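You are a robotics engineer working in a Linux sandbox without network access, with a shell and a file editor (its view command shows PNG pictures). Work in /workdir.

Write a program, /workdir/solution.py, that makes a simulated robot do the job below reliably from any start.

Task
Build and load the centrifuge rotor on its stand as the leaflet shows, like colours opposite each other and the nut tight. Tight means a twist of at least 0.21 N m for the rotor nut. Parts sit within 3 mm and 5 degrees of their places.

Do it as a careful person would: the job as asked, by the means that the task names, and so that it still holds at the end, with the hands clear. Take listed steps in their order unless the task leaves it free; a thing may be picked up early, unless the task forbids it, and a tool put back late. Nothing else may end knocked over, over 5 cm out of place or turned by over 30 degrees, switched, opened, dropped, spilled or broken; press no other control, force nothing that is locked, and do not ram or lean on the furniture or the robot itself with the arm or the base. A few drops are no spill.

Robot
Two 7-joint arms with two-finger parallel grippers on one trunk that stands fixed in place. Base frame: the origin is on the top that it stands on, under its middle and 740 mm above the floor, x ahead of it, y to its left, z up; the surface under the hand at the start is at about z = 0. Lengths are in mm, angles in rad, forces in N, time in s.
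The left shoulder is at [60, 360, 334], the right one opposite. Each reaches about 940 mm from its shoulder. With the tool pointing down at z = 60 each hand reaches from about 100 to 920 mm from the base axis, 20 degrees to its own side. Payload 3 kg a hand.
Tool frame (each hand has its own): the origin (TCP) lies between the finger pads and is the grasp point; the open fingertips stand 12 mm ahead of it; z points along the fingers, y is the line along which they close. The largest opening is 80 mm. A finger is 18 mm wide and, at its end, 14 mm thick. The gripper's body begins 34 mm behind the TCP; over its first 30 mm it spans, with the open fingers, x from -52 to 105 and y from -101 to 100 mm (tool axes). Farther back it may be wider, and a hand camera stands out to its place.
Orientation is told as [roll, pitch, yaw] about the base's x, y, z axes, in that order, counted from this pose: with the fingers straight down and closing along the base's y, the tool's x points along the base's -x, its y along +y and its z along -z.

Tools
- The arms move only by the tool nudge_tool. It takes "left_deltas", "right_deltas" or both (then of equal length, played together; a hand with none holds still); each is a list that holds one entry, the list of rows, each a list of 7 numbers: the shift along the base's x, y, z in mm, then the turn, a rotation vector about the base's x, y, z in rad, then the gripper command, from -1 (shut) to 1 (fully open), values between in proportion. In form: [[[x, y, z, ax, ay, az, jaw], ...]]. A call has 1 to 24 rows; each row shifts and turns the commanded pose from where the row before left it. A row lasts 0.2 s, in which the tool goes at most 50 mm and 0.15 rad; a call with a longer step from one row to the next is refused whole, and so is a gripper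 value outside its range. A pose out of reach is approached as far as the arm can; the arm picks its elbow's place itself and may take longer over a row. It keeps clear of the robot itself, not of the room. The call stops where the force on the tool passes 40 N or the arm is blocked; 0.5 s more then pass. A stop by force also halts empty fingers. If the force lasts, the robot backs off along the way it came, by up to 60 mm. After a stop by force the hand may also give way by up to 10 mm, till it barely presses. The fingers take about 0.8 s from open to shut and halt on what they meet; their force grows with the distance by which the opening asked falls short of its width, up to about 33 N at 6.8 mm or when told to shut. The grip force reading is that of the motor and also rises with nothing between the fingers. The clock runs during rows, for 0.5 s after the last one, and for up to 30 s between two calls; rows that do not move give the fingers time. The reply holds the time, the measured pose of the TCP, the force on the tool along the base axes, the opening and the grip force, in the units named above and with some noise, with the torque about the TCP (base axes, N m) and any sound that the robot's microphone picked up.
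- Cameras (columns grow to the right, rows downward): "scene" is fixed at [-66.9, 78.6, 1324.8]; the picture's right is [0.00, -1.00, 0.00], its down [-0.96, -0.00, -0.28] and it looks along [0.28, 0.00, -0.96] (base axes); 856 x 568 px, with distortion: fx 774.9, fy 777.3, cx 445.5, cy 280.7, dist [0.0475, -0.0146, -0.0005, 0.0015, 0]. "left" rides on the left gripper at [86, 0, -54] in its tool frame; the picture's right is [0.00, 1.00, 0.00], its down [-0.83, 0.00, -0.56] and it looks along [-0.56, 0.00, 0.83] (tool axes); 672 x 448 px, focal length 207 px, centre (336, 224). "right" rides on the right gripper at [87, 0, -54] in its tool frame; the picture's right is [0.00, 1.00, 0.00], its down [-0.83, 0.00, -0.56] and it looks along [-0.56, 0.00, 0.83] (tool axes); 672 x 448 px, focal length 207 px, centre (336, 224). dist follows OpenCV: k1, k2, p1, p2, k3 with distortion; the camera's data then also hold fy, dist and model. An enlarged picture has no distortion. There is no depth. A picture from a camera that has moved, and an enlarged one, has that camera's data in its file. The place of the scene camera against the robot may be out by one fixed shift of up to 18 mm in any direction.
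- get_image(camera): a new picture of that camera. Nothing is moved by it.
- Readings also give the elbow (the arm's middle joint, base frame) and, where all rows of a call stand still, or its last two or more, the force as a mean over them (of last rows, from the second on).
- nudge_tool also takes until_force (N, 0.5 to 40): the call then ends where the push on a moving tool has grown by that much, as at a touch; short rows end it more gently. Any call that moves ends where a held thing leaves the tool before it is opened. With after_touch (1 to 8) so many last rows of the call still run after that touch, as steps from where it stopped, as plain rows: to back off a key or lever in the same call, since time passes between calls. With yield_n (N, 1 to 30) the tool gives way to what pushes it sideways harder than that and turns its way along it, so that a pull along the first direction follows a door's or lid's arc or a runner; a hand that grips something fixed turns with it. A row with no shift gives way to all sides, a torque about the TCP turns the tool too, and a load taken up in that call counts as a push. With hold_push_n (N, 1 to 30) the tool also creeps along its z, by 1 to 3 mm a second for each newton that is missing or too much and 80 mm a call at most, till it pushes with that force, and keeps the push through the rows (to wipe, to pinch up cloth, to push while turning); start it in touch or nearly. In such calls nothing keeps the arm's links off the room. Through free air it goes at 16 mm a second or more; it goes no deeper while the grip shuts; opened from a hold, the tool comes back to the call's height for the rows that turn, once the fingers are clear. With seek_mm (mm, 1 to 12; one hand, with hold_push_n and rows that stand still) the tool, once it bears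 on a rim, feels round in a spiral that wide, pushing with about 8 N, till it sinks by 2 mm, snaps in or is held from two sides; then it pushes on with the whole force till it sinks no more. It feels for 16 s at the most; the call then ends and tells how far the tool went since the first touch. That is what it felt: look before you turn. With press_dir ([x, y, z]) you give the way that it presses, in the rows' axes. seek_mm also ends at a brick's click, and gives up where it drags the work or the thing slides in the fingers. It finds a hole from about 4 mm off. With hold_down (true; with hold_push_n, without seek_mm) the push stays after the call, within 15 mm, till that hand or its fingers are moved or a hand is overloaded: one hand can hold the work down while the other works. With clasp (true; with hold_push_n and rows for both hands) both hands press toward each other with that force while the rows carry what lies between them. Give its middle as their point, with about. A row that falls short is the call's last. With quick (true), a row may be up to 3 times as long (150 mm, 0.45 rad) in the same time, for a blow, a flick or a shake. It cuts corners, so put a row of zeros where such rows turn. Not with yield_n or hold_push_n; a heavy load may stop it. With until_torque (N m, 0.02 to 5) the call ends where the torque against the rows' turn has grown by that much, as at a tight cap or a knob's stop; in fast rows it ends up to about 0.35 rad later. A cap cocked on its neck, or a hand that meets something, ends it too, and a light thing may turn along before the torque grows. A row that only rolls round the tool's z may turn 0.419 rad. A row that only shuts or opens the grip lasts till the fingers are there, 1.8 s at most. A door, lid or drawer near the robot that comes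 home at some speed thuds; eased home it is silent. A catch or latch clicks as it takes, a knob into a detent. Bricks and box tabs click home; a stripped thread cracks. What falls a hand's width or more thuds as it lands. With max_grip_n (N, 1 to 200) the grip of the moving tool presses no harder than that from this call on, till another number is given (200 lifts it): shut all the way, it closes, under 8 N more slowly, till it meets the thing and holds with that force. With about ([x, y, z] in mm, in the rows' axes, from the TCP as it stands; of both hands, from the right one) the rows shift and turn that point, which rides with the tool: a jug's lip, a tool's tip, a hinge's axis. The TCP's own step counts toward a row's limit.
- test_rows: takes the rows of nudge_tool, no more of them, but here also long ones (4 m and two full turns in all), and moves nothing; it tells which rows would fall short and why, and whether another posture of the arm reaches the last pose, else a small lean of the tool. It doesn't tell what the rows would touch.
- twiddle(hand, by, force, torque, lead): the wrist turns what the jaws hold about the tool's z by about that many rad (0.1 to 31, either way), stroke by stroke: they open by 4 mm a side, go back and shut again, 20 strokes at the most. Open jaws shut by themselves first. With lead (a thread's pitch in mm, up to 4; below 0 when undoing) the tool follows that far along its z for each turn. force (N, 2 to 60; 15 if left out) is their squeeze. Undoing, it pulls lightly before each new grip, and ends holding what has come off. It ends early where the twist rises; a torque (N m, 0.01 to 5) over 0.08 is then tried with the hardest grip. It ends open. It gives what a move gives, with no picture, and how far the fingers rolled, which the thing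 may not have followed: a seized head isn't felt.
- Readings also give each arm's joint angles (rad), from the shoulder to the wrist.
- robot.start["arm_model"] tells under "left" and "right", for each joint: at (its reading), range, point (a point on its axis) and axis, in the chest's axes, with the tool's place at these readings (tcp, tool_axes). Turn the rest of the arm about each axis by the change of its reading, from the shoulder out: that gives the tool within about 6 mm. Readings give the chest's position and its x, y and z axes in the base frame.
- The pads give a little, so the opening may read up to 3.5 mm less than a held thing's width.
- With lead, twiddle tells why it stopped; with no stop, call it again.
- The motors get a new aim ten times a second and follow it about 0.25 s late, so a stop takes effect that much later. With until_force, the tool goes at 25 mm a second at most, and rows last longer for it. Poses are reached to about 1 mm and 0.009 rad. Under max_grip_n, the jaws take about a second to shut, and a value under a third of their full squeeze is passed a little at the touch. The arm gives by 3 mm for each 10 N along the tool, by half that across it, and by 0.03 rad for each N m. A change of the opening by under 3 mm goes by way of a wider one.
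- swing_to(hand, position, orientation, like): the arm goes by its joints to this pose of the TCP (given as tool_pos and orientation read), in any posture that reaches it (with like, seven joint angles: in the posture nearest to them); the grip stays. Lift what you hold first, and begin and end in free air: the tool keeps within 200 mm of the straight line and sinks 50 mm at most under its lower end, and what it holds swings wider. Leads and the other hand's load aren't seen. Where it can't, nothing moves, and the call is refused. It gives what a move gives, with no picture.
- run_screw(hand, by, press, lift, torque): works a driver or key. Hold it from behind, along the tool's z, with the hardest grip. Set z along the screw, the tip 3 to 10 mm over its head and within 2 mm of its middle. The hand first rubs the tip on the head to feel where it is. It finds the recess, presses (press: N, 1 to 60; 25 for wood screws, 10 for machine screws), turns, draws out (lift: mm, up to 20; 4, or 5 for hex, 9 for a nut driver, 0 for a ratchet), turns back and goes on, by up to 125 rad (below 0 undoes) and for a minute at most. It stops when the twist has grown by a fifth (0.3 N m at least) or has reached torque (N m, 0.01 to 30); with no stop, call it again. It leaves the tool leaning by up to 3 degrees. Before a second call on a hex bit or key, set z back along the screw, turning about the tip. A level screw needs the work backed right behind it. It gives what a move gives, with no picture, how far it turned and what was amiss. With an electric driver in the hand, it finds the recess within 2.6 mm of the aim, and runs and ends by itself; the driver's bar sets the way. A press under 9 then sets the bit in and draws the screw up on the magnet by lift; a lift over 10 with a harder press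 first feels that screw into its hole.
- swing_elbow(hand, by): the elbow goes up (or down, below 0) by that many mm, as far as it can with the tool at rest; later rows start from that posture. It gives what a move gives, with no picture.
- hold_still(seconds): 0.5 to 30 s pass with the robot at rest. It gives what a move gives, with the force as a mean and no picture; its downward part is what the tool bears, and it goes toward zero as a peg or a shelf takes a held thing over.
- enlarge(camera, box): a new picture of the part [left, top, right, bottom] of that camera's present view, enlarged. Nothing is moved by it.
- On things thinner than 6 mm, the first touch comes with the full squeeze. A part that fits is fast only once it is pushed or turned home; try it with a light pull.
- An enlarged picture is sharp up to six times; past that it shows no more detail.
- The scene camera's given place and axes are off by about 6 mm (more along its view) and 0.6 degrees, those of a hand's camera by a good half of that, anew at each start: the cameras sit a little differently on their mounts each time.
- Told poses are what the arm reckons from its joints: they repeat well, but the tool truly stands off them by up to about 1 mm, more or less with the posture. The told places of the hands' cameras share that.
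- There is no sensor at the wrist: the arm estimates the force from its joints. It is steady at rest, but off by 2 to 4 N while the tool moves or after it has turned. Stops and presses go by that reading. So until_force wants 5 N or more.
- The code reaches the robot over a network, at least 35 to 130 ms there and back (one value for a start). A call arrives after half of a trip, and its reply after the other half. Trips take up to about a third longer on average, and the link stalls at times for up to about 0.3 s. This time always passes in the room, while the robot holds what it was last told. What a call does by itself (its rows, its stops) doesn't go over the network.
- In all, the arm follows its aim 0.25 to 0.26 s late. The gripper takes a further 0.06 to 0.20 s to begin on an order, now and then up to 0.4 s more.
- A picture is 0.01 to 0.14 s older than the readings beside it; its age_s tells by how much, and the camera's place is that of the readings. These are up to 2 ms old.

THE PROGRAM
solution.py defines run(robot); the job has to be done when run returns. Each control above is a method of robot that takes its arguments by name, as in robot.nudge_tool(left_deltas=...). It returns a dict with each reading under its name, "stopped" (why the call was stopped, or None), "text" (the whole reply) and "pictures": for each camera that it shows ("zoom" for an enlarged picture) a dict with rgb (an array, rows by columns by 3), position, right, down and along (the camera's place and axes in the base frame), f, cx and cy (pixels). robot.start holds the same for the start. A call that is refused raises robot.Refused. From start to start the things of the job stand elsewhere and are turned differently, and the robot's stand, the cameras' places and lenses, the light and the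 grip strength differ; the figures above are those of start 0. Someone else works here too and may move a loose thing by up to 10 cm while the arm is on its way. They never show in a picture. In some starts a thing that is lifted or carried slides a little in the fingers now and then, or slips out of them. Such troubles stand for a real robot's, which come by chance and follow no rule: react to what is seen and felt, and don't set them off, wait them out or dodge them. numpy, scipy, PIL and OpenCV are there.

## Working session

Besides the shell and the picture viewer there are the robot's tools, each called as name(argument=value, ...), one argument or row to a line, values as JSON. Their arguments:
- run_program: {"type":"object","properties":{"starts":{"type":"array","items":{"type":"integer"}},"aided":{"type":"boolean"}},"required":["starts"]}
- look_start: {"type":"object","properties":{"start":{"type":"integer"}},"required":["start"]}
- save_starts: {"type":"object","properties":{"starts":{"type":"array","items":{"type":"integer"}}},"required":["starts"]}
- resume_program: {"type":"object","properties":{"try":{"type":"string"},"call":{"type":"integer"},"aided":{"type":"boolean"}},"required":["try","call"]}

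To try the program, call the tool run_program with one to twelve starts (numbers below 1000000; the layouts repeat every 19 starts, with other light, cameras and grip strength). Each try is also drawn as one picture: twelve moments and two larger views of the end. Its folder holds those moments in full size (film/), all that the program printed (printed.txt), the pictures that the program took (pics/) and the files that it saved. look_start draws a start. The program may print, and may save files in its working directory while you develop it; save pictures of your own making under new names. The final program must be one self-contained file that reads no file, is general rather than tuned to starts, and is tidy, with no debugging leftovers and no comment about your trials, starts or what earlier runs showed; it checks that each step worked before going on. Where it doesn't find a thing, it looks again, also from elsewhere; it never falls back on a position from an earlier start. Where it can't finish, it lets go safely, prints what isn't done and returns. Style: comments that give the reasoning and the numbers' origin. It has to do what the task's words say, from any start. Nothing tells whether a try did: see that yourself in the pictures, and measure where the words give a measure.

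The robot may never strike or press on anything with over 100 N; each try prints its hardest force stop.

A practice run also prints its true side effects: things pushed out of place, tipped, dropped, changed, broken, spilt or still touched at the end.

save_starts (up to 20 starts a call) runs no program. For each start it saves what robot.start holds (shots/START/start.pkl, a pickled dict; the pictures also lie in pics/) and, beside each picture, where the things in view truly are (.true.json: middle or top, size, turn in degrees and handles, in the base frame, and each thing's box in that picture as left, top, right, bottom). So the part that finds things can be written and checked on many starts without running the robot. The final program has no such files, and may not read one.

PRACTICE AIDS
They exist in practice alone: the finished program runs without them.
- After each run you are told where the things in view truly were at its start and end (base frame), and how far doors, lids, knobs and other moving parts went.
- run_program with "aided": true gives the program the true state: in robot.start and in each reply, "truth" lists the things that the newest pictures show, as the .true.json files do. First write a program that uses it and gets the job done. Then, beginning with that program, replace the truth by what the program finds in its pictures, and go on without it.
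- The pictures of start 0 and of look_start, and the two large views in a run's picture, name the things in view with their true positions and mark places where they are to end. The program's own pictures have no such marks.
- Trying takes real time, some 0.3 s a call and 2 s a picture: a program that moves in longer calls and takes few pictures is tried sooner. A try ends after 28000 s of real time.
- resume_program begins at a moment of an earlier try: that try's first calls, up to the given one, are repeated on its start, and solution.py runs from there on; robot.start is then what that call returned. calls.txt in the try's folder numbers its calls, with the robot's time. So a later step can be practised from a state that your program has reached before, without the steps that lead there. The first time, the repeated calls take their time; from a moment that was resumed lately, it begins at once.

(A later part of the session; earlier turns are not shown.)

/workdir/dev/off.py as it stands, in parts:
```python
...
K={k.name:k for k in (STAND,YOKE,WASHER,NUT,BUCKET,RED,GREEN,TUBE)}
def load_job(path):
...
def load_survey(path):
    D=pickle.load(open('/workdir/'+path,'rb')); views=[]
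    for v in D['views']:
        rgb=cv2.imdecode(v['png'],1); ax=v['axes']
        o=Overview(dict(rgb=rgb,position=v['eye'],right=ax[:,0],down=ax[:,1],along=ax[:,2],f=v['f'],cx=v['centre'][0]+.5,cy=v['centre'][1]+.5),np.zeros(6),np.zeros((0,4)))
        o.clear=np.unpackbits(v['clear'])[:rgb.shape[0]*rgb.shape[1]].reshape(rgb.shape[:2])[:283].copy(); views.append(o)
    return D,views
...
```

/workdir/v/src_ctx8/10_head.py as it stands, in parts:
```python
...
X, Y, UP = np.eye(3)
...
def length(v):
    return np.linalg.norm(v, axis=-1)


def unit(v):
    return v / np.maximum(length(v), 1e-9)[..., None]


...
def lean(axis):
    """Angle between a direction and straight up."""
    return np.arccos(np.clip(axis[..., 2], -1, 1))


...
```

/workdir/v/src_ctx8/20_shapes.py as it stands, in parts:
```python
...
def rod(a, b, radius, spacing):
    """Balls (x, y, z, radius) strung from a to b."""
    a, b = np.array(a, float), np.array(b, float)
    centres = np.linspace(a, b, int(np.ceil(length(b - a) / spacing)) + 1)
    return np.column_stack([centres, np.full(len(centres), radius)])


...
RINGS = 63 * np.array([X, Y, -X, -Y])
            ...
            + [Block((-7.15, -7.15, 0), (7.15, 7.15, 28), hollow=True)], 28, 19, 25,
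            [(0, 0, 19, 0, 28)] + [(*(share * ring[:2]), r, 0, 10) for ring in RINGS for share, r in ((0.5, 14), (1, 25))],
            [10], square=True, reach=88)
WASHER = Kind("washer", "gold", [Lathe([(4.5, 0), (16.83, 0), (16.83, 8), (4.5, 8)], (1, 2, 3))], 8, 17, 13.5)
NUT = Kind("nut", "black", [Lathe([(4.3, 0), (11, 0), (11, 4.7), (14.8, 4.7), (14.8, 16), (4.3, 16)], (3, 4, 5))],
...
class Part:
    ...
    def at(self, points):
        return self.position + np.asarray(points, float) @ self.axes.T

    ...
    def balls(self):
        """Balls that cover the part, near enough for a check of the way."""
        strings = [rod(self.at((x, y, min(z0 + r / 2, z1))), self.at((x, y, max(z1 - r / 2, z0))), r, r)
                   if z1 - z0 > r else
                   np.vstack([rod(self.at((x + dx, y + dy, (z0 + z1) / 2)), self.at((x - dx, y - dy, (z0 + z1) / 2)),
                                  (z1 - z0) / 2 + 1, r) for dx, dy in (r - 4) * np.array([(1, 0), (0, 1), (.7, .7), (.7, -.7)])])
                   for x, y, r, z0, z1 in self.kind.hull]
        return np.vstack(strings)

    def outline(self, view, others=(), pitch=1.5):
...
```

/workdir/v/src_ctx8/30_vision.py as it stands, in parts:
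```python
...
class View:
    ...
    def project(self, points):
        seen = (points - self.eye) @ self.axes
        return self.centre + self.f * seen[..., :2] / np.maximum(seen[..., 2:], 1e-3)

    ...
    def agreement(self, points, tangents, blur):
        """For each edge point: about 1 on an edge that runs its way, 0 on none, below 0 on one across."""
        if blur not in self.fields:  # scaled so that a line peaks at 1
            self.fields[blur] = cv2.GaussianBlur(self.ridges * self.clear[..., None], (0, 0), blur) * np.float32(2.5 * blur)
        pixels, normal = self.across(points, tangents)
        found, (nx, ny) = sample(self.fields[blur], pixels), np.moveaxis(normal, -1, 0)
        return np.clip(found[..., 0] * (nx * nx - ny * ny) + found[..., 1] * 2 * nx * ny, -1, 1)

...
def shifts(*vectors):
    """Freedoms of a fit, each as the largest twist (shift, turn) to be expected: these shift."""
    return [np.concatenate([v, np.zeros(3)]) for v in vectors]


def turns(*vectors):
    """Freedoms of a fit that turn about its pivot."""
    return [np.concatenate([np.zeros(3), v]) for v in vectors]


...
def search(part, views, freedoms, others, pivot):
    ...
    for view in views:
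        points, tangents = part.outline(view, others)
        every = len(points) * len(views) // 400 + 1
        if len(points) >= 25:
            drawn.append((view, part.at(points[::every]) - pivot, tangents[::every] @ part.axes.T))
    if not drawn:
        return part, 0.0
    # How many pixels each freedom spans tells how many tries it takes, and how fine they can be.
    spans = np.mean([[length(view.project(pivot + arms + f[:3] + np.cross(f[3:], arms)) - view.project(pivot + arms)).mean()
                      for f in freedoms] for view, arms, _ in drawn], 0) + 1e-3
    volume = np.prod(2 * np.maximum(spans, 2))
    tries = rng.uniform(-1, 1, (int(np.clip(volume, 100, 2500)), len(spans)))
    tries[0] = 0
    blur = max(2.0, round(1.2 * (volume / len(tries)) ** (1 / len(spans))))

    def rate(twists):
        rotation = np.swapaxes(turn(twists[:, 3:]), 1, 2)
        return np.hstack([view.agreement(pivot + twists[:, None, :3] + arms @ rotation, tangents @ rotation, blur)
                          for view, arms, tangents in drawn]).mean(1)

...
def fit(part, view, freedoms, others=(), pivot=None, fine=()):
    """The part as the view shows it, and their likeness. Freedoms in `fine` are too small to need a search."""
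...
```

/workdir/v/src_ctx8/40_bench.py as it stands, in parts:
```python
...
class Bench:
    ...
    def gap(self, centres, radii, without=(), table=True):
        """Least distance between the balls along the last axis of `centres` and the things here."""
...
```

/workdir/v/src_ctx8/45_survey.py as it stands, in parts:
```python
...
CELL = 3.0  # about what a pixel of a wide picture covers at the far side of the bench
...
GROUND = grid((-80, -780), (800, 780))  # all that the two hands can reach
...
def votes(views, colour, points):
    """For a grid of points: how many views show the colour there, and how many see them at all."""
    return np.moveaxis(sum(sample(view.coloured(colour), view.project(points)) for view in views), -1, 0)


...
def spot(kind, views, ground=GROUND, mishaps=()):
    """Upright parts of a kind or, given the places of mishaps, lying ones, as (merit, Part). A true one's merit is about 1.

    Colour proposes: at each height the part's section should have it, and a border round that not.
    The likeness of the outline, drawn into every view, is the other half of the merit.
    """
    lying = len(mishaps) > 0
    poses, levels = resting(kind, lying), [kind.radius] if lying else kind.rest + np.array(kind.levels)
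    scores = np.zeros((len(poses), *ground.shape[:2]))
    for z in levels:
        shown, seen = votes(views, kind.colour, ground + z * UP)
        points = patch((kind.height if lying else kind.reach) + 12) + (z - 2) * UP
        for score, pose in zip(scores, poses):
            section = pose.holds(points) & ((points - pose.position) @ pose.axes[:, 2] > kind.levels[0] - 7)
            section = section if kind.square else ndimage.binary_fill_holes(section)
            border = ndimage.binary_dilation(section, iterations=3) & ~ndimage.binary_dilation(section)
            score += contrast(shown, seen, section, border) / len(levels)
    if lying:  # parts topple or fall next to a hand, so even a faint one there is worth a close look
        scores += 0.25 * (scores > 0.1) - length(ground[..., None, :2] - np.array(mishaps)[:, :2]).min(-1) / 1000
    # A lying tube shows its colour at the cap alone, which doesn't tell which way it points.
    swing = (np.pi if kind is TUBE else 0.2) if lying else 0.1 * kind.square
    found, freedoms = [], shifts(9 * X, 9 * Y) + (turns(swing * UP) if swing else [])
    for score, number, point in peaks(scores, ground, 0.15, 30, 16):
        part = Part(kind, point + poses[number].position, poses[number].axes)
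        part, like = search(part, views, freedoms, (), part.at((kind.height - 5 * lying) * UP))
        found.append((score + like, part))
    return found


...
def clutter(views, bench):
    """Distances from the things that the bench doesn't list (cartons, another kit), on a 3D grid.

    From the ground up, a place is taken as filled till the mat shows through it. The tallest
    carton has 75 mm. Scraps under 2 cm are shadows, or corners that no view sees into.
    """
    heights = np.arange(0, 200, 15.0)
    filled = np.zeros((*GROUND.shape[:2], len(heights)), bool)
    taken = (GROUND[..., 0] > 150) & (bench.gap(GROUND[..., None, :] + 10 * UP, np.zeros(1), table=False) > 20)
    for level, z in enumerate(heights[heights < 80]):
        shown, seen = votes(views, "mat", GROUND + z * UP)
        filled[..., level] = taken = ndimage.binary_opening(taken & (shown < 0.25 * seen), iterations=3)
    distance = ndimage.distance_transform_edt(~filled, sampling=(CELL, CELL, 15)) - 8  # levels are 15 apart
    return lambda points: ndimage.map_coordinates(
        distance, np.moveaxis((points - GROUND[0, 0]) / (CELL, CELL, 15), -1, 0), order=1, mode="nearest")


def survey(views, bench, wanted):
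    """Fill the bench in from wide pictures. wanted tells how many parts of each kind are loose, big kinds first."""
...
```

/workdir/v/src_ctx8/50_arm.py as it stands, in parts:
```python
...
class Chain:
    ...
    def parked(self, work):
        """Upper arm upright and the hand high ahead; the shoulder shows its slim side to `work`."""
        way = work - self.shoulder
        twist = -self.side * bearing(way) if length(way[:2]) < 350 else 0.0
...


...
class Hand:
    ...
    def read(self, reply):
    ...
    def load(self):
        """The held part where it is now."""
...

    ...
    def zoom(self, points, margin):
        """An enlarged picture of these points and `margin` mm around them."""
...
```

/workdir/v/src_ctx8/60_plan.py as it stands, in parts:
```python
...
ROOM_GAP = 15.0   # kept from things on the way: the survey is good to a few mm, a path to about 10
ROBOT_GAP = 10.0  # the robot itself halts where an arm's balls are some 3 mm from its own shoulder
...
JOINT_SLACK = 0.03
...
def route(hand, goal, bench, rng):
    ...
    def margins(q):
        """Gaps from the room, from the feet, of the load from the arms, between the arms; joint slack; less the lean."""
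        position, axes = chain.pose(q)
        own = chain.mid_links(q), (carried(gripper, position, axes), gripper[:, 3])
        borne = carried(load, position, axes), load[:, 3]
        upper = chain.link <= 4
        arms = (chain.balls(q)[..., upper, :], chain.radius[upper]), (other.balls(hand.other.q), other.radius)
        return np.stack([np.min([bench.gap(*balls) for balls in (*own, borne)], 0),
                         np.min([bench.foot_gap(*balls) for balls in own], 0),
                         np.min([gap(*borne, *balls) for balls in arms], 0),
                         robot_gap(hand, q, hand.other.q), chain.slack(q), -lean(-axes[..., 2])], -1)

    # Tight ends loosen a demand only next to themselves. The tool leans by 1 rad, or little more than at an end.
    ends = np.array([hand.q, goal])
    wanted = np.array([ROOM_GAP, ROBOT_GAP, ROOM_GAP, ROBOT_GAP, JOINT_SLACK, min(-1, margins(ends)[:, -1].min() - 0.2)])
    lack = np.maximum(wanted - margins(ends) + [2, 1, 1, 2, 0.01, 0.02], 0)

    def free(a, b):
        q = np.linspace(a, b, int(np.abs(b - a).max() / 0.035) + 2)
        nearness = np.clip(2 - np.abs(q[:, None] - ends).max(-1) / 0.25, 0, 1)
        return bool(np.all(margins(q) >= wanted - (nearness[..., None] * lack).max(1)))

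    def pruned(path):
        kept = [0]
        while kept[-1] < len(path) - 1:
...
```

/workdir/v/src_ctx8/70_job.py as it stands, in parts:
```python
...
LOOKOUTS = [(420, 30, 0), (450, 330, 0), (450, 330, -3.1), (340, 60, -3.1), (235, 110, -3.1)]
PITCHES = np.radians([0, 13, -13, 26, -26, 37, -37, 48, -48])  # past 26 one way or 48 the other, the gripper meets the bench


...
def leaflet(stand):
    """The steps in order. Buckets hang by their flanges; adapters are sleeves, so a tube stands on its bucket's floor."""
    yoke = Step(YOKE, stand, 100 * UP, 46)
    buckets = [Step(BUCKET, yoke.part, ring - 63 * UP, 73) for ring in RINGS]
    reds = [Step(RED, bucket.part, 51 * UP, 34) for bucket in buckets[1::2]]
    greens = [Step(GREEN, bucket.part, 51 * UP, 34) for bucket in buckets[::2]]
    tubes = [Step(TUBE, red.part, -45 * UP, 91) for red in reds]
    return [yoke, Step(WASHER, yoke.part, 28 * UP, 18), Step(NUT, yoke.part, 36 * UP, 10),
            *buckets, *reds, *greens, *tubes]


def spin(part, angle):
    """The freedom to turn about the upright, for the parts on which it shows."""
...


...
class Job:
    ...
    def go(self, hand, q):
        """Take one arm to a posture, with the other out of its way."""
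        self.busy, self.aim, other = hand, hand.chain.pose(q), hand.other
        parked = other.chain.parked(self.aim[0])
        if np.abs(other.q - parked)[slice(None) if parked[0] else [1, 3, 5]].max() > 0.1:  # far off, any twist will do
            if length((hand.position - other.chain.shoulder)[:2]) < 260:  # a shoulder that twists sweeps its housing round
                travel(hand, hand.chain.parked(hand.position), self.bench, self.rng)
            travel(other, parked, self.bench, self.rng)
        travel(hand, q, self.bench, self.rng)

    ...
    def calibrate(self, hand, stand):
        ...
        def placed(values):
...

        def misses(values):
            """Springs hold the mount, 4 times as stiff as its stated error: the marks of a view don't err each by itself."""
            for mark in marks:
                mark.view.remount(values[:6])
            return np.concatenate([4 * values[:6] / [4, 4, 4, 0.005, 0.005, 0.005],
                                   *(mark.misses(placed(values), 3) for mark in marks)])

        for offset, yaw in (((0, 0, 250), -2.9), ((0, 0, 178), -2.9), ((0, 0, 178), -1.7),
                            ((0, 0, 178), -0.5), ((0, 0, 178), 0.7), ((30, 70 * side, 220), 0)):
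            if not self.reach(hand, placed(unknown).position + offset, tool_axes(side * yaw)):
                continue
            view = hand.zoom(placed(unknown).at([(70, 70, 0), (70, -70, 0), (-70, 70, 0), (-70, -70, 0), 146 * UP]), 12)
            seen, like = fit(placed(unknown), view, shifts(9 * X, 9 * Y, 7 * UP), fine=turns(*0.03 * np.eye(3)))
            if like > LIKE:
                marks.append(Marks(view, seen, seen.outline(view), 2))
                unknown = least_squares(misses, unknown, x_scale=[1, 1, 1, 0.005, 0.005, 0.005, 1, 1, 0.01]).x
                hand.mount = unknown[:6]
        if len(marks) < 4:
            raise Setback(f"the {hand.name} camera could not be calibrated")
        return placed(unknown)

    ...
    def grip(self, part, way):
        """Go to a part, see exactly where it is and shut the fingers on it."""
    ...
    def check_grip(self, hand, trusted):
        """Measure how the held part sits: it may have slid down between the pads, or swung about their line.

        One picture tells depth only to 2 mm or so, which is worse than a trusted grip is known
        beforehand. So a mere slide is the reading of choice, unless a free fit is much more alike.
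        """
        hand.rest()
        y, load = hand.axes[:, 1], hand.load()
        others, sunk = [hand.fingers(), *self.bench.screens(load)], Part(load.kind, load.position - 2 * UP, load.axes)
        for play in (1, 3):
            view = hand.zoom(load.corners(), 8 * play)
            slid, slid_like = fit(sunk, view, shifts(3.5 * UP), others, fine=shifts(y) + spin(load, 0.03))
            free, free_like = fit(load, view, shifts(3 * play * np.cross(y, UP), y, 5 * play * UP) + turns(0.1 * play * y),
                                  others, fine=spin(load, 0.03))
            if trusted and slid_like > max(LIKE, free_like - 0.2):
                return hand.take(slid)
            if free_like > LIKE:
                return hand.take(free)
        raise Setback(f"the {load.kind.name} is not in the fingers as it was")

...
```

```bash
cd /workdir && python3 - <<'EOF'
import re
def sub(path, old, new):
    s=open(path).read(); assert s.count(old)==1,(path,old,s.count(old)); open(path,'w').write(s.replace(old,new))
sub('src/20_shapes.py','''            [(0, 0, 19, 0, 28)] + [(*(share * ring[:2]), r, 0, 10) for ring in RINGS for share, r in ((0.5, 14), (1, 25))],
''','''            [(0, 0, 19, 0, 28)]
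            + [(*(share * ring[:2]), r, 0, 10) for ring in RINGS for share, r in ((0.5, 14), (1, 25))],
''')
sub('src/20_shapes.py','''        """Balls that cover the part, near enough for a check of the way."""
        strings = [rod(self.at((x, y, min(z0 + r / 2, z1))), self.at((x, y, max(z1 - r / 2, z0))), r, r)
                   if z1 - z0 > r else
                   np.vstack([rod(self.at((x + dx, y + dy, (z0 + z1) / 2)), self.at((x - dx, y - dy, (z0 + z1) / 2)),
                                  (z1 - z0) / 2 + 1, r) for dx, dy in (r - 4) * np.array([(1, 0), (0, 1), (.7, .7), (.7, -.7)])])
                   for x, y, r, z0, z1 in self.kind.hull]
        return np.vstack(strings)
''','''        """Balls that cover the part, near enough for a check of the way: along each cylinder, or across a flat one."""
        strings = []
        for x, y, r, z0, z1 in self.kind.hull:
            if z1 - z0 > r:
                strings.append(rod(self.at((x, y, z0 + r / 2)), self.at((x, y, z1 - r / 2)), r, r))
            else:
                middle, spokes = np.array([x, y, (z0 + z1) / 2]), (r - 4) * np.array([X, Y, unit(X + Y), unit(X - Y)])
                strings += [rod(self.at(middle + s), self.at(middle - s), (z1 - z0) / 2 + 1, r) for s in spokes]
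        return np.vstack(strings)
''')
sub('src/30_vision.py','''            self.fields[blur] = cv2.GaussianBlur(self.ridges * self.clear[..., None], (0, 0), blur) * np.float32(2.5 * blur)
''','''            ridges = self.ridges * self.clear[..., None]
            self.fields[blur] = cv2.GaussianBlur(ridges, (0, 0), blur) * np.float32(2.5 * blur)
''')
sub('src/30_vision.py','''    spans = np.mean([[length(view.project(pivot + arms + f[:3] + np.cross(f[3:], arms)) - view.project(pivot + arms)).mean()
                      for f in freedoms] for view, arms, _ in drawn], 0) + 1e-3
''','''    spans = np.mean([[length(view.project(pivot + arms + f[:3] + np.cross(f[3:], arms))
                             - view.project(pivot + arms)).mean()
                      for f in freedoms] for view, arms, _ in drawn], 0) + 1e-3
''')
sub('src/45_survey.py','''    """Upright parts of a kind or, given the places of mishaps, lying ones, as (merit, Part). A true one's merit is about 1.

    Colour proposes: at each height the part's section should have it, and a border round that not.
    The likeness of the outline, drawn into every view, is the other half of the merit.
''','''    """Upright parts of a kind or, given the places of mishaps, lying ones, as (merit, Part).

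    Colour proposes: at each height the part's section should have it, and a border round that not.
    The likeness of the outline, drawn into every view, is the other half. A true part's merit is about 1.
''')
sub('src/60_plan.py','''        """Gaps from the room, from the feet, of the load from the arms, between the arms; joint slack; less the lean."""
''','''        """Gaps from the room, from the feet, from load to arms and between the arms; joint slack; minus the lean."""
''')
sub('src/60_plan.py','''    wanted = np.array([ROOM_GAP, ROBOT_GAP, ROOM_GAP, ROBOT_GAP, JOINT_SLACK, min(-1, margins(ends)[:, -1].min() - 0.2)])
    lack = np.maximum(wanted - margins(ends) + [2, 1, 1, 2, 0.01, 0.02], 0)
''','''    at_ends = margins(ends)
    wanted = np.array([ROOM_GAP, ROBOT_GAP, ROOM_GAP, ROBOT_GAP, JOINT_SLACK, min(-1, at_ends[:, -1].min() - 0.2)])
    lack = np.maximum(wanted - at_ends + [2, 1, 1, 2, 0.01, 0.02], 0)
''')
sub('src/70_job.py','''PITCHES = np.radians([0, 13, -13, 26, -26, 37, -37, 48, -48])  # past 26 one way or 48 the other, the gripper meets the bench
''','''
# The tool's leans at a grip. Past 26 degrees one way or 48 the other, the gripper meets the bench.
PITCHES = np.radians([0, 13, -13, 26, -26, 37, -37, 48, -48])
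''')
sub('src/70_job.py','''    """The steps in order. Buckets hang by their flanges; adapters are sleeves, so a tube stands on its bucket's floor."""
''','''    """The steps in order. Buckets hang by their flanges. Adapters are sleeves: a tube stands on its bucket's floor."""
''')
sub('src/70_job.py','''        if np.abs(other.q - parked)[slice(None) if parked[0] else [1, 3, 5]].max() > 0.1:  # far off, any twist will do
            if length((hand.position - other.chain.shoulder)[:2]) < 260:  # a shoulder that twists sweeps its housing round
''','''        if np.abs(other.q - parked)[slice(None) if parked[0] else [1, 3, 5]].max() > 0.1:  # far off, any twist will do
            if length((hand.position - other.chain.shoulder)[:2]) < 260:  # a twisting shoulder sweeps its housing round
''')
sub('src/70_job.py','''            """Springs hold the mount, 4 times as stiff as its stated error: the marks of a view don't err each by itself."""
''','''            """Springs hold the mount, 4 times as stiff as its stated error asks, since a view's marks err together."""
''')
sub('src/70_job.py','''            view = hand.zoom(placed(unknown).at([(70, 70, 0), (70, -70, 0), (-70, 70, 0), (-70, -70, 0), 146 * UP]), 12)
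''','''            view = hand.zoom(placed(unknown).at([*itertools.product((70, -70), (70, -70), [0]), 146 * UP]), 12)
''')
sub('src/70_job.py','''            free, free_like = fit(load, view, shifts(3 * play * np.cross(y, UP), y, 5 * play * UP) + turns(0.1 * play * y),
                                  others, fine=spin(load, 0.03))
''','''            freedoms = shifts(3 * play * np.cross(y, UP), y, 5 * play * UP) + turns(0.1 * play * y)
            free, free_like = fit(load, view, freedoms, others, fine=spin(load, 0.03))
''')
EOF
awk 'length>120{print FILENAME": "FNR": "length}' src/*.py; python3 /tmp/mem.py
```

```text
base rss 97
83
plan_pick kept 0 peak 23 MB, 2.1s rss 118
right yaw -210 lean 26 camz -0.44 cost 4.1 q [ 0.78  0.91  0.59  1.63 -0.01  0.64 -1.45]
plan_pick nut kept 0 peak 15 MB, 1.0s rss 118
left yaw -15 lean 0 camz 0.00 cost 0.0 q [ 0.21  0.38  0.    2.4   0.    0.37 -0.06]
load kept 35 peak 42 MB, 0.2s rss 146
spot stand kept 68 peak 93 MB, 5.6s rss 223
survey kept 17 peak 108 MB, 14.6s rss 257
[('yok', 214.3, 328.9), ('buc', 446.4, -160.0), ('buc', 425.3, -312.7), ('buc', 283.9, -162.1), ('buc', 228.2, -311.6), ('tub', 367.0, 243.0), ('tub', 365.4, 195.6), ('red', 202.0, -163.3), ('red', 88.4, -140.8), ('gre', 494.8, -79.1), ('gre', 221.0, 84.7), ('was', 316.9, -247.3), ('nut', 545.6, 259.0)]
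[1.5, 2.0]
fit7 kept 13 peak 41 MB, 0.4s rss 274
[373.96007556  -1.08226338 145.12205333] 0.31930373903801035
fit20 kept 10 peak 39 MB, 0.4s rss 274
[365.17346211 -10.03680674 192.12695431] 0.028843048335472646
fit23 kept 18 peak 41 MB, 0.6s rss 274
[359.64291834 -18.24609974 181.32181045] 0.22580657420528305
maxrss 345
```

```bash
cd /workdir && cat > /tmp/clut.py <<'EOF'
exec(open('/workdir/dev/off.py').read())
job=load_job('runs/044_start84/state_135.pkl'); b=job.bench
D,views=load_survey(sorted(glob.glob('/workdir/runs/044_start84/survey*'))[0][9:])
survey(views,b,{K[k]:n for k,n in D['wanted'].items()})
pts=np.random.default_rng(0).uniform([0,-700,0],[800,700,250],(20000,3))
np.save(sys.argv[1],b.clutter(pts))
import resource; print(resource.getrusage(0).ru_maxrss//1024)
EOF
python3 /tmp/clut.py /tmp/c_old.npy && python3 - <<'EOF'
def sub(path, old, new):
    s=open(path).read(); assert s.count(old)==1,(path,old,s.count(old)); open(path,'w').write(s.replace(old,new))
sub('/workdir/src/45_survey.py','''    heights = np.arange(0, 200, 15.0)
    filled = np.zeros((*GROUND.shape[:2], len(heights)), bool)
    taken = (GROUND[..., 0] > 150) & (bench.gap(GROUND[..., None, :] + 10 * UP, np.zeros(1), table=False) > 20)
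    for level, z in enumerate(heights[heights < 80]):
        shown, seen = votes(views, "mat", GROUND + z * UP)
        filled[..., level] = taken = ndimage.binary_opening(taken & (shown < 0.25 * seen), iterations=3)
    distance = ndimage.distance_transform_edt(~filled, sampling=(CELL, CELL, 15)) - 8  # levels are 15 apart
''','''    heights, distance = np.arange(0, 200, 15.0), np.inf
    taken = (GROUND[..., 0] > 150) & (bench.gap(GROUND[..., None, :] + 10 * UP, np.zeros(1), table=False) > 20)
    for z in heights[heights < 80]:
        shown, seen = votes(views, "mat", GROUND + z * UP)
        taken = ndimage.binary_opening(taken & (shown < 0.25 * seen), iterations=3)
        aside = ndimage.distance_transform_edt(~taken, sampling=CELL)
        distance = np.minimum(distance, np.hypot(aside[..., None], heights - z) - 8)  # half a level's height
''')
EOF
python3 /tmp/clut.py /tmp/c_new.npy; python3 -c "
import numpy as np
a,b=np.load('/tmp/c_old.npy'),np.load('/tmp/c_new.npy'); m=a<100; print(m.sum(),np.abs(a-b)[m].max(), (b<100).sum())"
```

```text
338
277
3421 2.842170943040401e-14 3421
```

run_program(
  starts=[105,96,103,95,97,98,106,104,108,113],
)

```text
start 105: the program ran to its end; ended at 854 s after 536 calls; force stops 0; side effects: none; picture: runs/045_start105/film.png
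truly, at the start (base frame, mm): rotor yoke middle [350.0, 304.0, 14.0], turned -89.0 degrees; clamp washer middle [197.0, 437.0, 4.0], turned -4.0 degrees; rotor bucket middle [377.0, -56.0, 43.0], turned -37.0 degrees; tube adapter middle [480.0, 114.0, 23.0], turned -33.0 degrees; rotor bucket middle [199.0, -135.0, 43.0], turned 141.0 degrees; tube adapter middle [434.0, -136.0, 23.0], turned 88.0 degrees; rotor bucket middle [487.0, -195.0, 43.0], turned -4.0 degrees; tube adapter middle [230.0, -53.0, 23.0], turned 165.0 degrees; rotor bucket middle [276.0, -223.0, 43.0], turned 7.0 degrees; tube adapter middle [224.0, 70.0, 23.0], turned -19.0 degrees; purple-capped tube middle [498.0, 383.0, 64.0], turned -81.0 degrees; purple-capped tube middle [491.0, 431.0, 64.0], turned -81.0 degrees; rotor nut middle [205.0, 215.0, 8.0], turned 164.0 degrees; leaflet middle [644.0, 95.0, 133.0], turned -89.0 degrees; tube stand middle [494.0, 407.0, 33.0], turned -81.0 degrees; carton of wipes middle [645.0, -290.0, 38.0], turned -90.0 degrees
truly, at the end (base frame, mm): rotor yoke middle [365.0, 90.0, 114.0], turned 180.0 degrees; clamp washer middle [365.0, 90.0, 132.0], turned -110.0 degrees; rotor bucket middle [429.0, 91.0, 80.0], turned -52.0 degrees; tube adapter middle [366.0, 152.0, 111.0], turned -49.0 degrees; rotor bucket middle [366.0, 152.0, 80.0], turned 171.0 degrees; tube adapter middle [302.0, 90.0, 111.0], turned 103.0 degrees; rotor bucket middle [366.0, 28.0, 80.0], turned 26.0 degrees; tube adapter middle [366.0, 27.0, 111.0], turned -165.0 degrees; rotor bucket middle [302.0, 90.0, 79.0], turned 37.0 degrees; tube adapter middle [429.0, 91.0, 111.0], turned -20.0 degrees; purple-capped tube middle [366.0, 153.0, 103.0], turned -51.0 degrees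; purple-capped tube middle [365.0, 27.0, 103.0], turned -141.0 degrees; rotor nut middle [365.0, 90.0, 144.0], turned 165.0 degrees
Setback at the yoke: things have been moved near the yoke.
The rotor is built and loaded, and its nut is tight.

start 96: the program ran to its end; ended at 1360 s after 871 calls; force stops 0; side effects: none; picture: runs/045_start96/film.png
truly, at the start (base frame, mm): rotor yoke middle [314.0, 179.0, 14.0], turned -90.0 degrees; clamp washer middle [90.0, 62.0, 4.0], turned 144.0 degrees; rotor bucket middle [403.0, -147.0, 43.0], turned -173.0 degrees; tube adapter middle [9.0, -133.0, 23.0], turned 106.0 degrees; rotor bucket middle [164.0, -4.0, 43.0], turned 176.0 degrees; tube adapter middle [96.0, -159.0, 23.0], turned 128.0 degrees; rotor bucket middle [324.0, -205.0, 43.0], turned -143.0 degrees; tube adapter middle [261.0, -273.0, 23.0], turned -15.0 degrees; rotor bucket middle [194.0, -181.0, 43.0], turned -155.0 degrees; tube adapter middle [304.0, -344.0, 23.0], turned -126.0 degrees; purple-capped tube middle [383.0, 298.0, 64.0], turned -103.0 degrees; purple-capped tube middle [394.0, 345.0, 64.0], turned -103.0 degrees; rotor nut middle [106.0, 199.0, 8.0], turned -96.0 degrees; leaflet middle [578.0, -24.0, 133.0], turned -92.0 degrees; carton of seals middle [480.0, -395.0, 20.0], turned -90.0 degrees; carton of wipes middle [595.0, -390.0, 38.0], turned -90.0 degrees
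truly, at the end (base frame, mm): rotor yoke middle [315.0, -9.0, 114.0], turned -90.0 degrees; clamp washer middle [316.0, -10.0, 132.0], turned 119.0 degrees; rotor bucket middle [378.0, -9.0, 80.0], turned -143.0 degrees; tube adapter middle [317.0, -73.0, 111.0], turned -73.0 degrees; rotor bucket middle [316.0, 53.0, 80.0], turned 106.0 degrees; tube adapter middle [37.0, -153.0, 16.0], turned 95.0 degrees; rotor bucket middle [316.0, -73.0, 80.0], turned -138.0 degrees; tube adapter middle [316.0, 53.0, 111.0], turned 30.0 degrees; rotor bucket middle [252.0, -11.0, 80.0], turned -124.0 degrees; tube adapter middle [379.0, -9.0, 111.0], turned -82.0 degrees; purple-capped tube middle [383.0, 298.0, 64.0], turned -103.0 degrees; purple-capped tube middle [394.0, 345.0, 64.0], turned -103.0 degrees; rotor nut middle [315.0, -10.0, 144.0], turned -79.0 degrees
Setback at the bucket: the bucket has slipped out of the fingers.
Setback at the green adapter: the green adapter has slipped out of the fingers.
Setback at the green adapter: no such part is to be seen where a hand can get at it.
Setback at the green adapter: no such part is to be seen where a hand can get at it.
Setback at the green adapter: no such part is to be seen where a hand can get at it.
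Setback at the green adapter: things have been moved near the green adapter.
Setback at the green adapter: no such part is to be seen where a hand can get at it.
Setback at the green adapter: things have been moved near the green adapter.
Setback at the green adapter: things have been moved near the green adapter.
Setback at the green adapter: no such part is to be seen where a hand can get at it.
Not done: green adapter, tube, tube.

start 103: the program ran to its end; ended at 808 s after 478 calls; force stops 0; side effects: cr holder tipped; picture: runs/045_start103/film.png
truly, at the start (base frame, mm): rotor yoke middle [213.0, 330.0, 14.0], turned 2.0 degrees; clamp washer middle [316.0, -247.0, 4.0], turned -72.0 degrees; rotor bucket middle [228.0, -310.0, 43.0], turned 100.0 degrees; tube adapter middle [87.0, -141.0, 23.0], turned 119.0 degrees; rotor bucket middle [446.0, -160.0, 43.0], turned -171.0 degrees; tube adapter middle [220.0, 85.0, 23.0], turned 172.0 degrees; rotor bucket middle [426.0, -312.0, 43.0], turned 40.0 degrees; tube adapter middle [201.0, -163.0, 23.0], turned 13.0 degrees; rotor bucket middle [284.0, -161.0, 43.0], turned -101.0 degrees; tube adapter middle [495.0, -79.0, 23.0], turned 11.0 degrees; purple-capped tube middle [365.0, 195.0, 64.0], turned -92.0 degrees; purple-capped tube middle [367.0, 243.0, 64.0], turned -92.0 degrees; rotor nut middle [545.0, 259.0, 8.0], turned 64.0 degrees; tube stand middle [366.0, 219.0, 33.0], turned -92.0 degrees; leaflet middle [646.0, -18.0, 133.0], turned -91.0 degrees; carton of seals middle [530.0, -395.0, 20.0], turned -90.0 degrees
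truly, at the end (base frame, mm): rotor yoke middle [225.0, 223.0, 43.0], turned -89.0 degrees; clamp washer middle [316.0, -247.0, 4.0], turned -72.0 degrees; rotor bucket middle [228.0, -310.0, 43.0], turned 100.0 degrees; tube adapter middle [87.0, -141.0, 23.0], turned 119.0 degrees; rotor bucket middle [446.0, -160.0, 43.0], turned -171.0 degrees; tube adapter middle [220.0, 85.0, 23.0], turned 172.0 degrees; rotor bucket middle [426.0, -312.0, 43.0], turned 40.0 degrees; tube adapter middle [201.0, -163.0, 23.0], turned 13.0 degrees; rotor bucket middle [284.0, -161.0, 43.0], turned -101.0 degrees; tube adapter middle [495.0, -79.0, 23.0], turned 11.0 degrees; purple-capped tube middle [265.0, 205.0, 20.0], turned -101.0 degrees; purple-capped tube middle [256.0, 250.0, 19.0], turned -88.0 degrees; rotor nut middle [545.0, 259.0, 8.0], turned 64.0 degrees
Setback at the yoke: the yoke is not in the fingers as it was.
Setback at the yoke: no such part is to be seen where a hand can get at it.
Setback at the yoke: no such part is to be seen where a hand can get at it.
Setback at the yoke: no such part is to be seen where a hand can get at it.
Setback at the yoke: no such part is to be seen where a hand can get at it.
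Setback at the yoke: no such part is to be seen where a hand can get at it.
Setback at the yoke: no such part is to be seen where a hand can get at it.
Setback at the yoke: no such part is to be seen where a hand can get at it.
Not done: yoke, washer, nut, bucket, bucket, bucket, bucket, red adapter, red adapter, green adapter, green adapter, tube, tube.

start 95: the program ran to its end; ended at 742 s after 459 calls; force stops 0; side effects: none; picture: runs/045_start95/film.png
truly, at the start (base frame, mm): rotor yoke middle [301.0, 298.0, 14.0], turned -114.0 degrees; clamp washer middle [525.0, 400.0, 4.0], turned -90.0 degrees; rotor bucket middle [402.0, -32.0, 43.0], turned -156.0 degrees; tube adapter middle [284.0, -57.0, 23.0], turned 170.0 degrees; rotor bucket middle [436.0, -189.0, 43.0], turned 171.0 degrees; tube adapter middle [158.0, -174.0, 23.0], turned -143.0 degrees; rotor bucket middle [520.0, -190.0, 43.0], turned -103.0 degrees; tube adapter middle [492.0, 7.0, 23.0], turned -15.0 degrees; rotor bucket middle [129.0, -62.0, 43.0], turned -133.0 degrees; tube adapter middle [250.0, 15.0, 23.0], turned 54.0 degrees; purple-capped tube middle [482.0, 286.0, 64.0], turned -74.0 degrees; purple-capped tube middle [468.0, 332.0, 64.0], turned -74.0 degrees; rotor nut middle [476.0, 180.0, 8.0], turned 93.0 degrees; tube stand middle [475.0, 309.0, 33.0], turned -74.0 degrees; leaflet middle [638.0, 100.0, 133.0], turned -92.0 degrees; carton of wipes middle [645.0, -290.0, 38.0], turned -90.0 degrees
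truly, at the end (base frame, mm): rotor yoke middle [365.0, 91.0, 114.0], turned -90.0 degrees; clamp washer middle [366.0, 90.0, 132.0], turned -45.0 degrees; rotor bucket middle [429.0, 91.0, 80.0], turned 158.0 degrees; tube adapter middle [366.0, 28.0, 111.0], turned 169.0 degrees; rotor bucket middle [303.0, 90.0, 80.0], turned -174.0 degrees; tube adapter middle [303.0, 90.0, 111.0], turned -97.0 degrees; rotor bucket middle [366.0, 28.0, 80.0], turned -103.0 degrees; tube adapter middle [366.0, 153.0, 111.0], turned -90.0 degrees; rotor bucket middle [366.0, 153.0, 80.0], turned 32.0 degrees; tube adapter middle [429.0, 91.0, 111.0], turned 69.0 degrees; purple-capped tube middle [365.0, 154.0, 103.0], turned -104.0 degrees; purple-capped tube middle [366.0, 27.0, 103.0], turned -119.0 degrees; rotor nut middle [365.0, 90.0, 144.0], turned 162.0 degrees
The rotor is built and loaded, and its nut is tight.

start 97: the program ran to its end; ended at 710 s after 465 calls; force stops 0; side effects: none; picture: runs/045_start97/film.png
truly, at the start (base frame, mm): rotor yoke middle [364.0, 285.0, 14.0], turned -93.0 degrees; clamp washer middle [208.0, 220.0, 4.0], turned 56.0 degrees; rotor bucket middle [220.0, 54.0, 43.0], turned -122.0 degrees; tube adapter middle [182.0, -93.0, 23.0], turned 56.0 degrees; rotor bucket middle [174.0, -183.0, 43.0], turned 119.0 degrees; tube adapter middle [433.0, -205.0, 23.0], turned 89.0 degrees; rotor bucket middle [298.0, -297.0, 43.0], turned 118.0 degrees; tube adapter middle [472.0, -136.0, 23.0], turned 107.0 degrees; rotor bucket middle [356.0, -159.0, 43.0], turned -98.0 degrees; tube adapter middle [318.0, -88.0, 23.0], turned -83.0 degrees; purple-capped tube middle [420.0, 412.0, 64.0], turned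 -95.0 degrees; purple-capped tube middle [423.0, 460.0, 64.0], turned -95.0 degrees; rotor nut middle [287.0, 419.0, 8.0], turned 34.0 degrees; carton of wipes middle [645.0, -290.0, 38.0], turned -90.0 degrees; carton of seals middle [530.0, -295.0, 20.0], turned -90.0 degrees; leaflet middle [616.0, 99.0, 133.0], turned -92.0 degrees
truly, at the end (base frame, mm): rotor yoke middle [365.0, 90.0, 114.0], turned -90.0 degrees; clamp washer middle [365.0, 91.0, 132.0], turned 12.0 degrees; rotor bucket middle [429.0, 91.0, 80.0], turned -137.0 degrees; tube adapter middle [366.0, 153.0, 111.0], turned 87.0 degrees; rotor bucket middle [303.0, 90.0, 80.0], turned 164.0 degrees; tube adapter middle [302.0, 91.0, 111.0], turned 104.0 degrees; rotor bucket middle [365.0, 27.0, 80.0], turned 133.0 degrees; tube adapter middle [365.0, 27.0, 111.0], turned 122.0 degrees; rotor bucket middle [366.0, 153.0, 80.0], turned -83.0 degrees; tube adapter middle [429.0, 90.0, 111.0], turned -38.0 degrees; purple-capped tube middle [366.0, 153.0, 103.0], turned 175.0 degrees; purple-capped tube middle [364.0, 27.0, 103.0], turned -155.0 degrees; rotor nut middle [365.0, 90.0, 144.0], turned -174.0 degrees
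The rotor is built and loaded, and its nut is tight.

start 98: the program ran to its end; ended at 817 s after 498 calls; force stops 0; side effects: none; picture: runs/045_start98/film.png
truly, at the start (base frame, mm): rotor yoke middle [329.0, 177.0, 14.0], turned -92.0 degrees; clamp washer middle [320.0, 381.0, 4.0], turned -27.0 degrees; rotor bucket middle [462.0, -155.0, 43.0], turned 177.0 degrees; tube adapter middle [472.0, -2.0, 23.0], turned -106.0 degrees; rotor bucket middle [373.0, -178.0, 43.0], turned -155.0 degrees; tube adapter middle [256.0, -100.0, 23.0], turned -93.0 degrees; rotor bucket middle [371.0, -427.0, 43.0], turned 42.0 degrees; tube adapter middle [185.0, 37.0, 23.0], turned 153.0 degrees; rotor bucket middle [305.0, -291.0, 43.0], turned -124.0 degrees; tube adapter middle [113.0, -56.0, 23.0], turned -9.0 degrees; purple-capped tube middle [478.0, 264.0, 64.0], turned -76.0 degrees; purple-capped tube middle [467.0, 311.0, 64.0], turned -76.0 degrees; rotor nut middle [98.0, 170.0, 8.0], turned -102.0 degrees; carton of wipes middle [645.0, -390.0, 38.0], turned -90.0 degrees; tube stand middle [473.0, 288.0, 33.0], turned -76.0 degrees; carton of seals middle [530.0, -395.0, 20.0], turned -90.0 degrees
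truly, at the end (base frame, mm): rotor yoke middle [365.0, -10.0, 114.0], turned -90.0 degrees; clamp washer middle [365.0, -10.0, 132.0], turned -73.0 degrees; rotor bucket middle [429.0, -11.0, 80.0], turned -151.0 degrees; tube adapter middle [366.0, -73.0, 111.0], turned -136.0 degrees; rotor bucket middle [366.0, 53.0, 80.0], turned -155.0 degrees; tube adapter middle [429.0, -11.0, 111.0], turned -168.0 degrees; rotor bucket middle [365.0, -73.0, 80.0], turned 102.0 degrees; tube adapter middle [366.0, 53.0, 111.0], turned 152.0 degrees; rotor bucket middle [301.0, -10.0, 80.0], turned -94.0 degrees; tube adapter middle [301.0, -10.0, 111.0], turned 126.0 degrees; purple-capped tube middle [365.0, 53.0, 103.0], turned -106.0 degrees; purple-capped tube middle [366.0, -72.0, 103.0], turned -137.0 degrees; rotor nut middle [365.0, -10.0, 144.0], turned -114.0 degrees
The rotor is built and loaded, and its nut is tight.

start 106: the program ran to its end; ended at 761 s after 476 calls; force stops 0; side effects: none; picture: runs/045_start106/film.png
truly, at the start (base frame, mm): rotor yoke middle [329.0, 181.0, 14.0], turned -89.0 degrees; clamp washer middle [141.0, -21.0, 4.0], turned -87.0 degrees; rotor bucket middle [288.0, -422.0, 43.0], turned -87.0 degrees; tube adapter middle [289.0, -127.0, 23.0], turned 95.0 degrees; rotor bucket middle [528.0, -279.0, 43.0], turned 13.0 degrees; tube adapter middle [442.0, -346.0, 23.0], turned 129.0 degrees; rotor bucket middle [476.0, -168.0, 43.0], turned 20.0 degrees; tube adapter middle [217.0, -54.0, 23.0], turned 73.0 degrees; rotor bucket middle [369.0, -250.0, 43.0], turned 53.0 degrees; tube adapter middle [295.0, -194.0, 23.0], turned 46.0 degrees; purple-capped tube middle [523.0, 263.0, 64.0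], turned -117.0 degrees; purple-capped tube middle [544.0, 306.0, 64.0], turned -117.0 degrees; rotor nut middle [256.0, 378.0, 8.0], turned 175.0 degrees; tube stand middle [533.0, 284.0, 33.0], turned -117.0 degrees; leaflet middle [639.0, 0.0, 133.0], turned -89.0 degrees; carton of wipes middle [645.0, -390.0, 38.0], turned -90.0 degrees
truly, at the end (base frame, mm): rotor yoke middle [365.0, -10.0, 114.0], turned -90.0 degrees; clamp washer middle [365.0, -10.0, 132.0], turned 120.0 degrees; rotor bucket middle [366.0, -73.0, 80.0], turned -178.0 degrees; tube adapter middle [366.0, -73.0, 111.0], turned 24.0 degrees; rotor bucket middle [303.0, -11.0, 80.0], turned 39.0 degrees; tube adapter middle [304.0, -11.0, 111.0], turned 158.0 degrees; rotor bucket middle [429.0, -10.0, 80.0], turned 35.0 degrees; tube adapter middle [366.0, 52.0, 111.0], turned 29.0 degrees; rotor bucket middle [366.0, 52.0, 80.0], turned 64.0 degrees; tube adapter middle [429.0, -11.0, 111.0], turned 61.0 degrees; purple-capped tube middle [365.0, 53.0, 103.0], turned -87.0 degrees; purple-capped tube middle [366.0, -72.0, 103.0], turned -177.0 degrees; rotor nut middle [365.0, -10.0, 144.0], turned 102.0 degrees
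The rotor is built and loaded, and its nut is tight.

start 104: the program ran to its end; ended at 1001 s after 626 calls; force stops 0; side effects: none; picture: runs/045_start104/film.png
truly, at the start (base frame, mm): rotor yoke middle [336.0, 291.0, 14.0], turned -104.0 degrees; clamp washer middle [498.0, 126.0, 4.0], turned 68.0 degrees; rotor bucket middle [423.0, -159.0, 43.0], turned -55.0 degrees; tube adapter middle [139.0, -105.0, 23.0], turned 71.0 degrees; rotor bucket middle [321.0, -106.0, 43.0], turned -92.0 degrees; tube adapter middle [248.0, -39.0, 23.0], turned -65.0 degrees; rotor bucket middle [375.0, -279.0, 43.0], turned -21.0 degrees; tube adapter middle [339.0, -177.0, 23.0], turned -148.0 degrees; rotor bucket middle [97.0, -1.0, 43.0], turned 57.0 degrees; tube adapter middle [163.0, 100.0, 23.0], turned -143.0 degrees; purple-capped tube middle [485.0, 293.0, 64.0], turned -110.0 degrees; purple-capped tube middle [502.0, 338.0, 64.0], turned -110.0 degrees; rotor nut middle [248.0, 28.0, 8.0], turned -122.0 degrees; carton of seals middle [530.0, -295.0, 20.0], turned -90.0 degrees; carton of wipes middle [645.0, -290.0, 38.0], turned -90.0 degrees; leaflet middle [645.0, 77.0, 133.0], turned -89.0 degrees
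truly, at the end (base frame, mm): rotor yoke middle [365.0, 90.0, 114.0], turned -90.0 degrees; clamp washer middle [364.0, 90.0, 132.0], turned 30.0 degrees; rotor bucket middle [303.0, 91.0, 79.0], turned 18.0 degrees; tube adapter middle [366.0, 26.0, 111.0], turned 114.0 degrees; rotor bucket middle [429.0, 90.0, 80.0], turned -77.0 degrees; tube adapter middle [430.0, 90.0, 111.0], turned -80.0 degrees; rotor bucket middle [365.0, 27.0, 80.0], turned -7.0 degrees; tube adapter middle [366.0, 154.0, 111.0], turned -120.0 degrees; rotor bucket middle [366.0, 153.0, 80.0], turned -169.0 degrees; tube adapter middle [303.0, 91.0, 111.0], turned 68.0 degrees; purple-capped tube middle [365.0, 154.0, 103.0], turned -110.0 degrees; purple-capped tube middle [366.0, 26.0, 103.0], turned -152.0 degrees; rotor nut middle [365.0, 90.0, 144.0], turned -31.0 degrees
Setback at the nut: things have been moved near the nut.
Setback at the bucket: the bucket has slipped out of the fingers.
The rotor is built and loaded, and its nut is tight.

start 108: the program ran to its end; ended at 712 s after 457 calls; force stops 0; side effects: none; picture: runs/045_start108/film.png
truly, at the start (base frame, mm): rotor yoke middle [342.0, 293.0, 14.0], turned -83.0 degrees; clamp washer middle [242.0, -10.0, 4.0], turned -144.0 degrees; rotor bucket middle [496.0, 90.0, 43.0], turned 20.0 degrees; tube adapter middle [495.0, 17.0, 23.0], turned -118.0 degrees; rotor bucket middle [380.0, -266.0, 43.0], turned 26.0 degrees; tube adapter middle [401.0, -72.0, 23.0], turned 113.0 degrees; rotor bucket middle [497.0, -158.0, 43.0], turned -73.0 degrees; tube adapter middle [119.0, -141.0, 23.0], turned -13.0 degrees; rotor bucket middle [327.0, -46.0, 43.0], turned -6.0 degrees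; tube adapter middle [137.0, 197.0, 23.0], turned -137.0 degrees; purple-capped tube middle [523.0, 363.0, 64.0], turned -116.0 degrees; purple-capped tube middle [544.0, 406.0, 64.0], turned -116.0 degrees; rotor nut middle [167.0, 76.0, 8.0], turned -179.0 degrees; tube stand middle [533.0, 385.0, 33.0], turned -116.0 degrees; leaflet middle [639.0, 90.0, 133.0], turned -90.0 degrees; carton of spares middle [645.0, 540.0, 30.0], turned -90.0 degrees
truly, at the end (base frame, mm): rotor yoke middle [365.0, 90.0, 114.0], turned -90.0 degrees; clamp washer middle [365.0, 90.0, 132.0], turned -99.0 degrees; rotor bucket middle [429.0, 91.0, 80.0], turned 34.0 degrees; tube adapter middle [365.0, 153.0, 111.0], turned 167.0 degrees; rotor bucket middle [366.0, 27.0, 80.0], turned 41.0 degrees; tube adapter middle [429.0, 91.0, 111.0], turned 112.0 degrees; rotor bucket middle [302.0, 90.0, 80.0], turned -74.0 degrees; tube adapter middle [366.0, 27.0, 111.0], turned 62.0 degrees; rotor bucket middle [365.0, 153.0, 80.0], turned 24.0 degrees; tube adapter middle [301.0, 91.0, 111.0], turned 178.0 degrees; purple-capped tube middle [366.0, 153.0, 103.0], turned 124.0 degrees; purple-capped tube middle [365.0, 27.0, 103.0], turned -161.0 degrees; rotor nut middle [365.0, 90.0, 144.0], turned -137.0 degrees
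The rotor is built and loaded, and its nut is tight.

start 113: the program ran to its end; ended at 762 s after 479 calls; force stops 0; side effects: none; picture: runs/045_start113/film.png
truly, at the start (base frame, mm): rotor yoke middle [337.0, 275.0, 14.0], turned -92.0 degrees; clamp washer middle [467.0, 493.0, 4.0], turned 144.0 degrees; rotor bucket middle [180.0, 60.0, 43.0], turned -173.0 degrees; tube adapter middle [300.0, -327.0, 23.0], turned 113.0 degrees; rotor bucket middle [384.0, -242.0, 43.0], turned -101.0 degrees; tube adapter middle [499.0, -7.0, 23.0], turned -84.0 degrees; rotor bucket middle [489.0, -101.0, 43.0], turned 144.0 degrees; tube adapter middle [128.0, -141.0, 23.0], turned 64.0 degrees; rotor bucket middle [406.0, -126.0, 43.0], turned 154.0 degrees; tube adapter middle [215.0, -73.0, 23.0], turned 137.0 degrees; purple-capped tube middle [483.0, 285.0, 64.0], turned -100.0 degrees; purple-capped tube middle [491.0, 332.0, 64.0], turned -100.0 degrees; rotor nut middle [144.0, 161.0, 8.0], turned 131.0 degrees; leaflet middle [645.0, 51.0, 133.0], turned -90.0 degrees; tube stand middle [487.0, 308.0, 33.0], turned -100.0 degrees; carton of wipes middle [645.0, -290.0, 38.0], turned -90.0 degrees
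truly, at the end (base frame, mm): rotor yoke middle [365.0, 91.0, 114.0], turned -90.0 degrees; clamp washer middle [365.0, 90.0, 132.0], turned 84.0 degrees; rotor bucket middle [366.0, 154.0, 80.0], turned -174.0 degrees; tube adapter middle [366.0, 26.0, 111.0], turned 143.0 degrees; rotor bucket middle [366.0, 26.0, 80.0], turned -89.0 degrees; tube adapter middle [429.0, 91.0, 111.0], turned -39.0 degrees; rotor bucket middle [429.0, 91.0, 80.0], turned 159.0 degrees; tube adapter middle [366.0, 153.0, 111.0], turned 153.0 degrees; rotor bucket middle [303.0, 91.0, 79.0], turned 168.0 degrees; tube adapter middle [303.0, 91.0, 111.0], turned 168.0 degrees; purple-capped tube middle [365.0, 153.0, 103.0], turned -100.0 degrees; purple-capped tube middle [366.0, 27.0, 103.0], turned -145.0 degrees; rotor nut middle [365.0, 90.0, 144.0], turned 83.0 degrees
The rotor is built and loaded, and its nut is tight.
```

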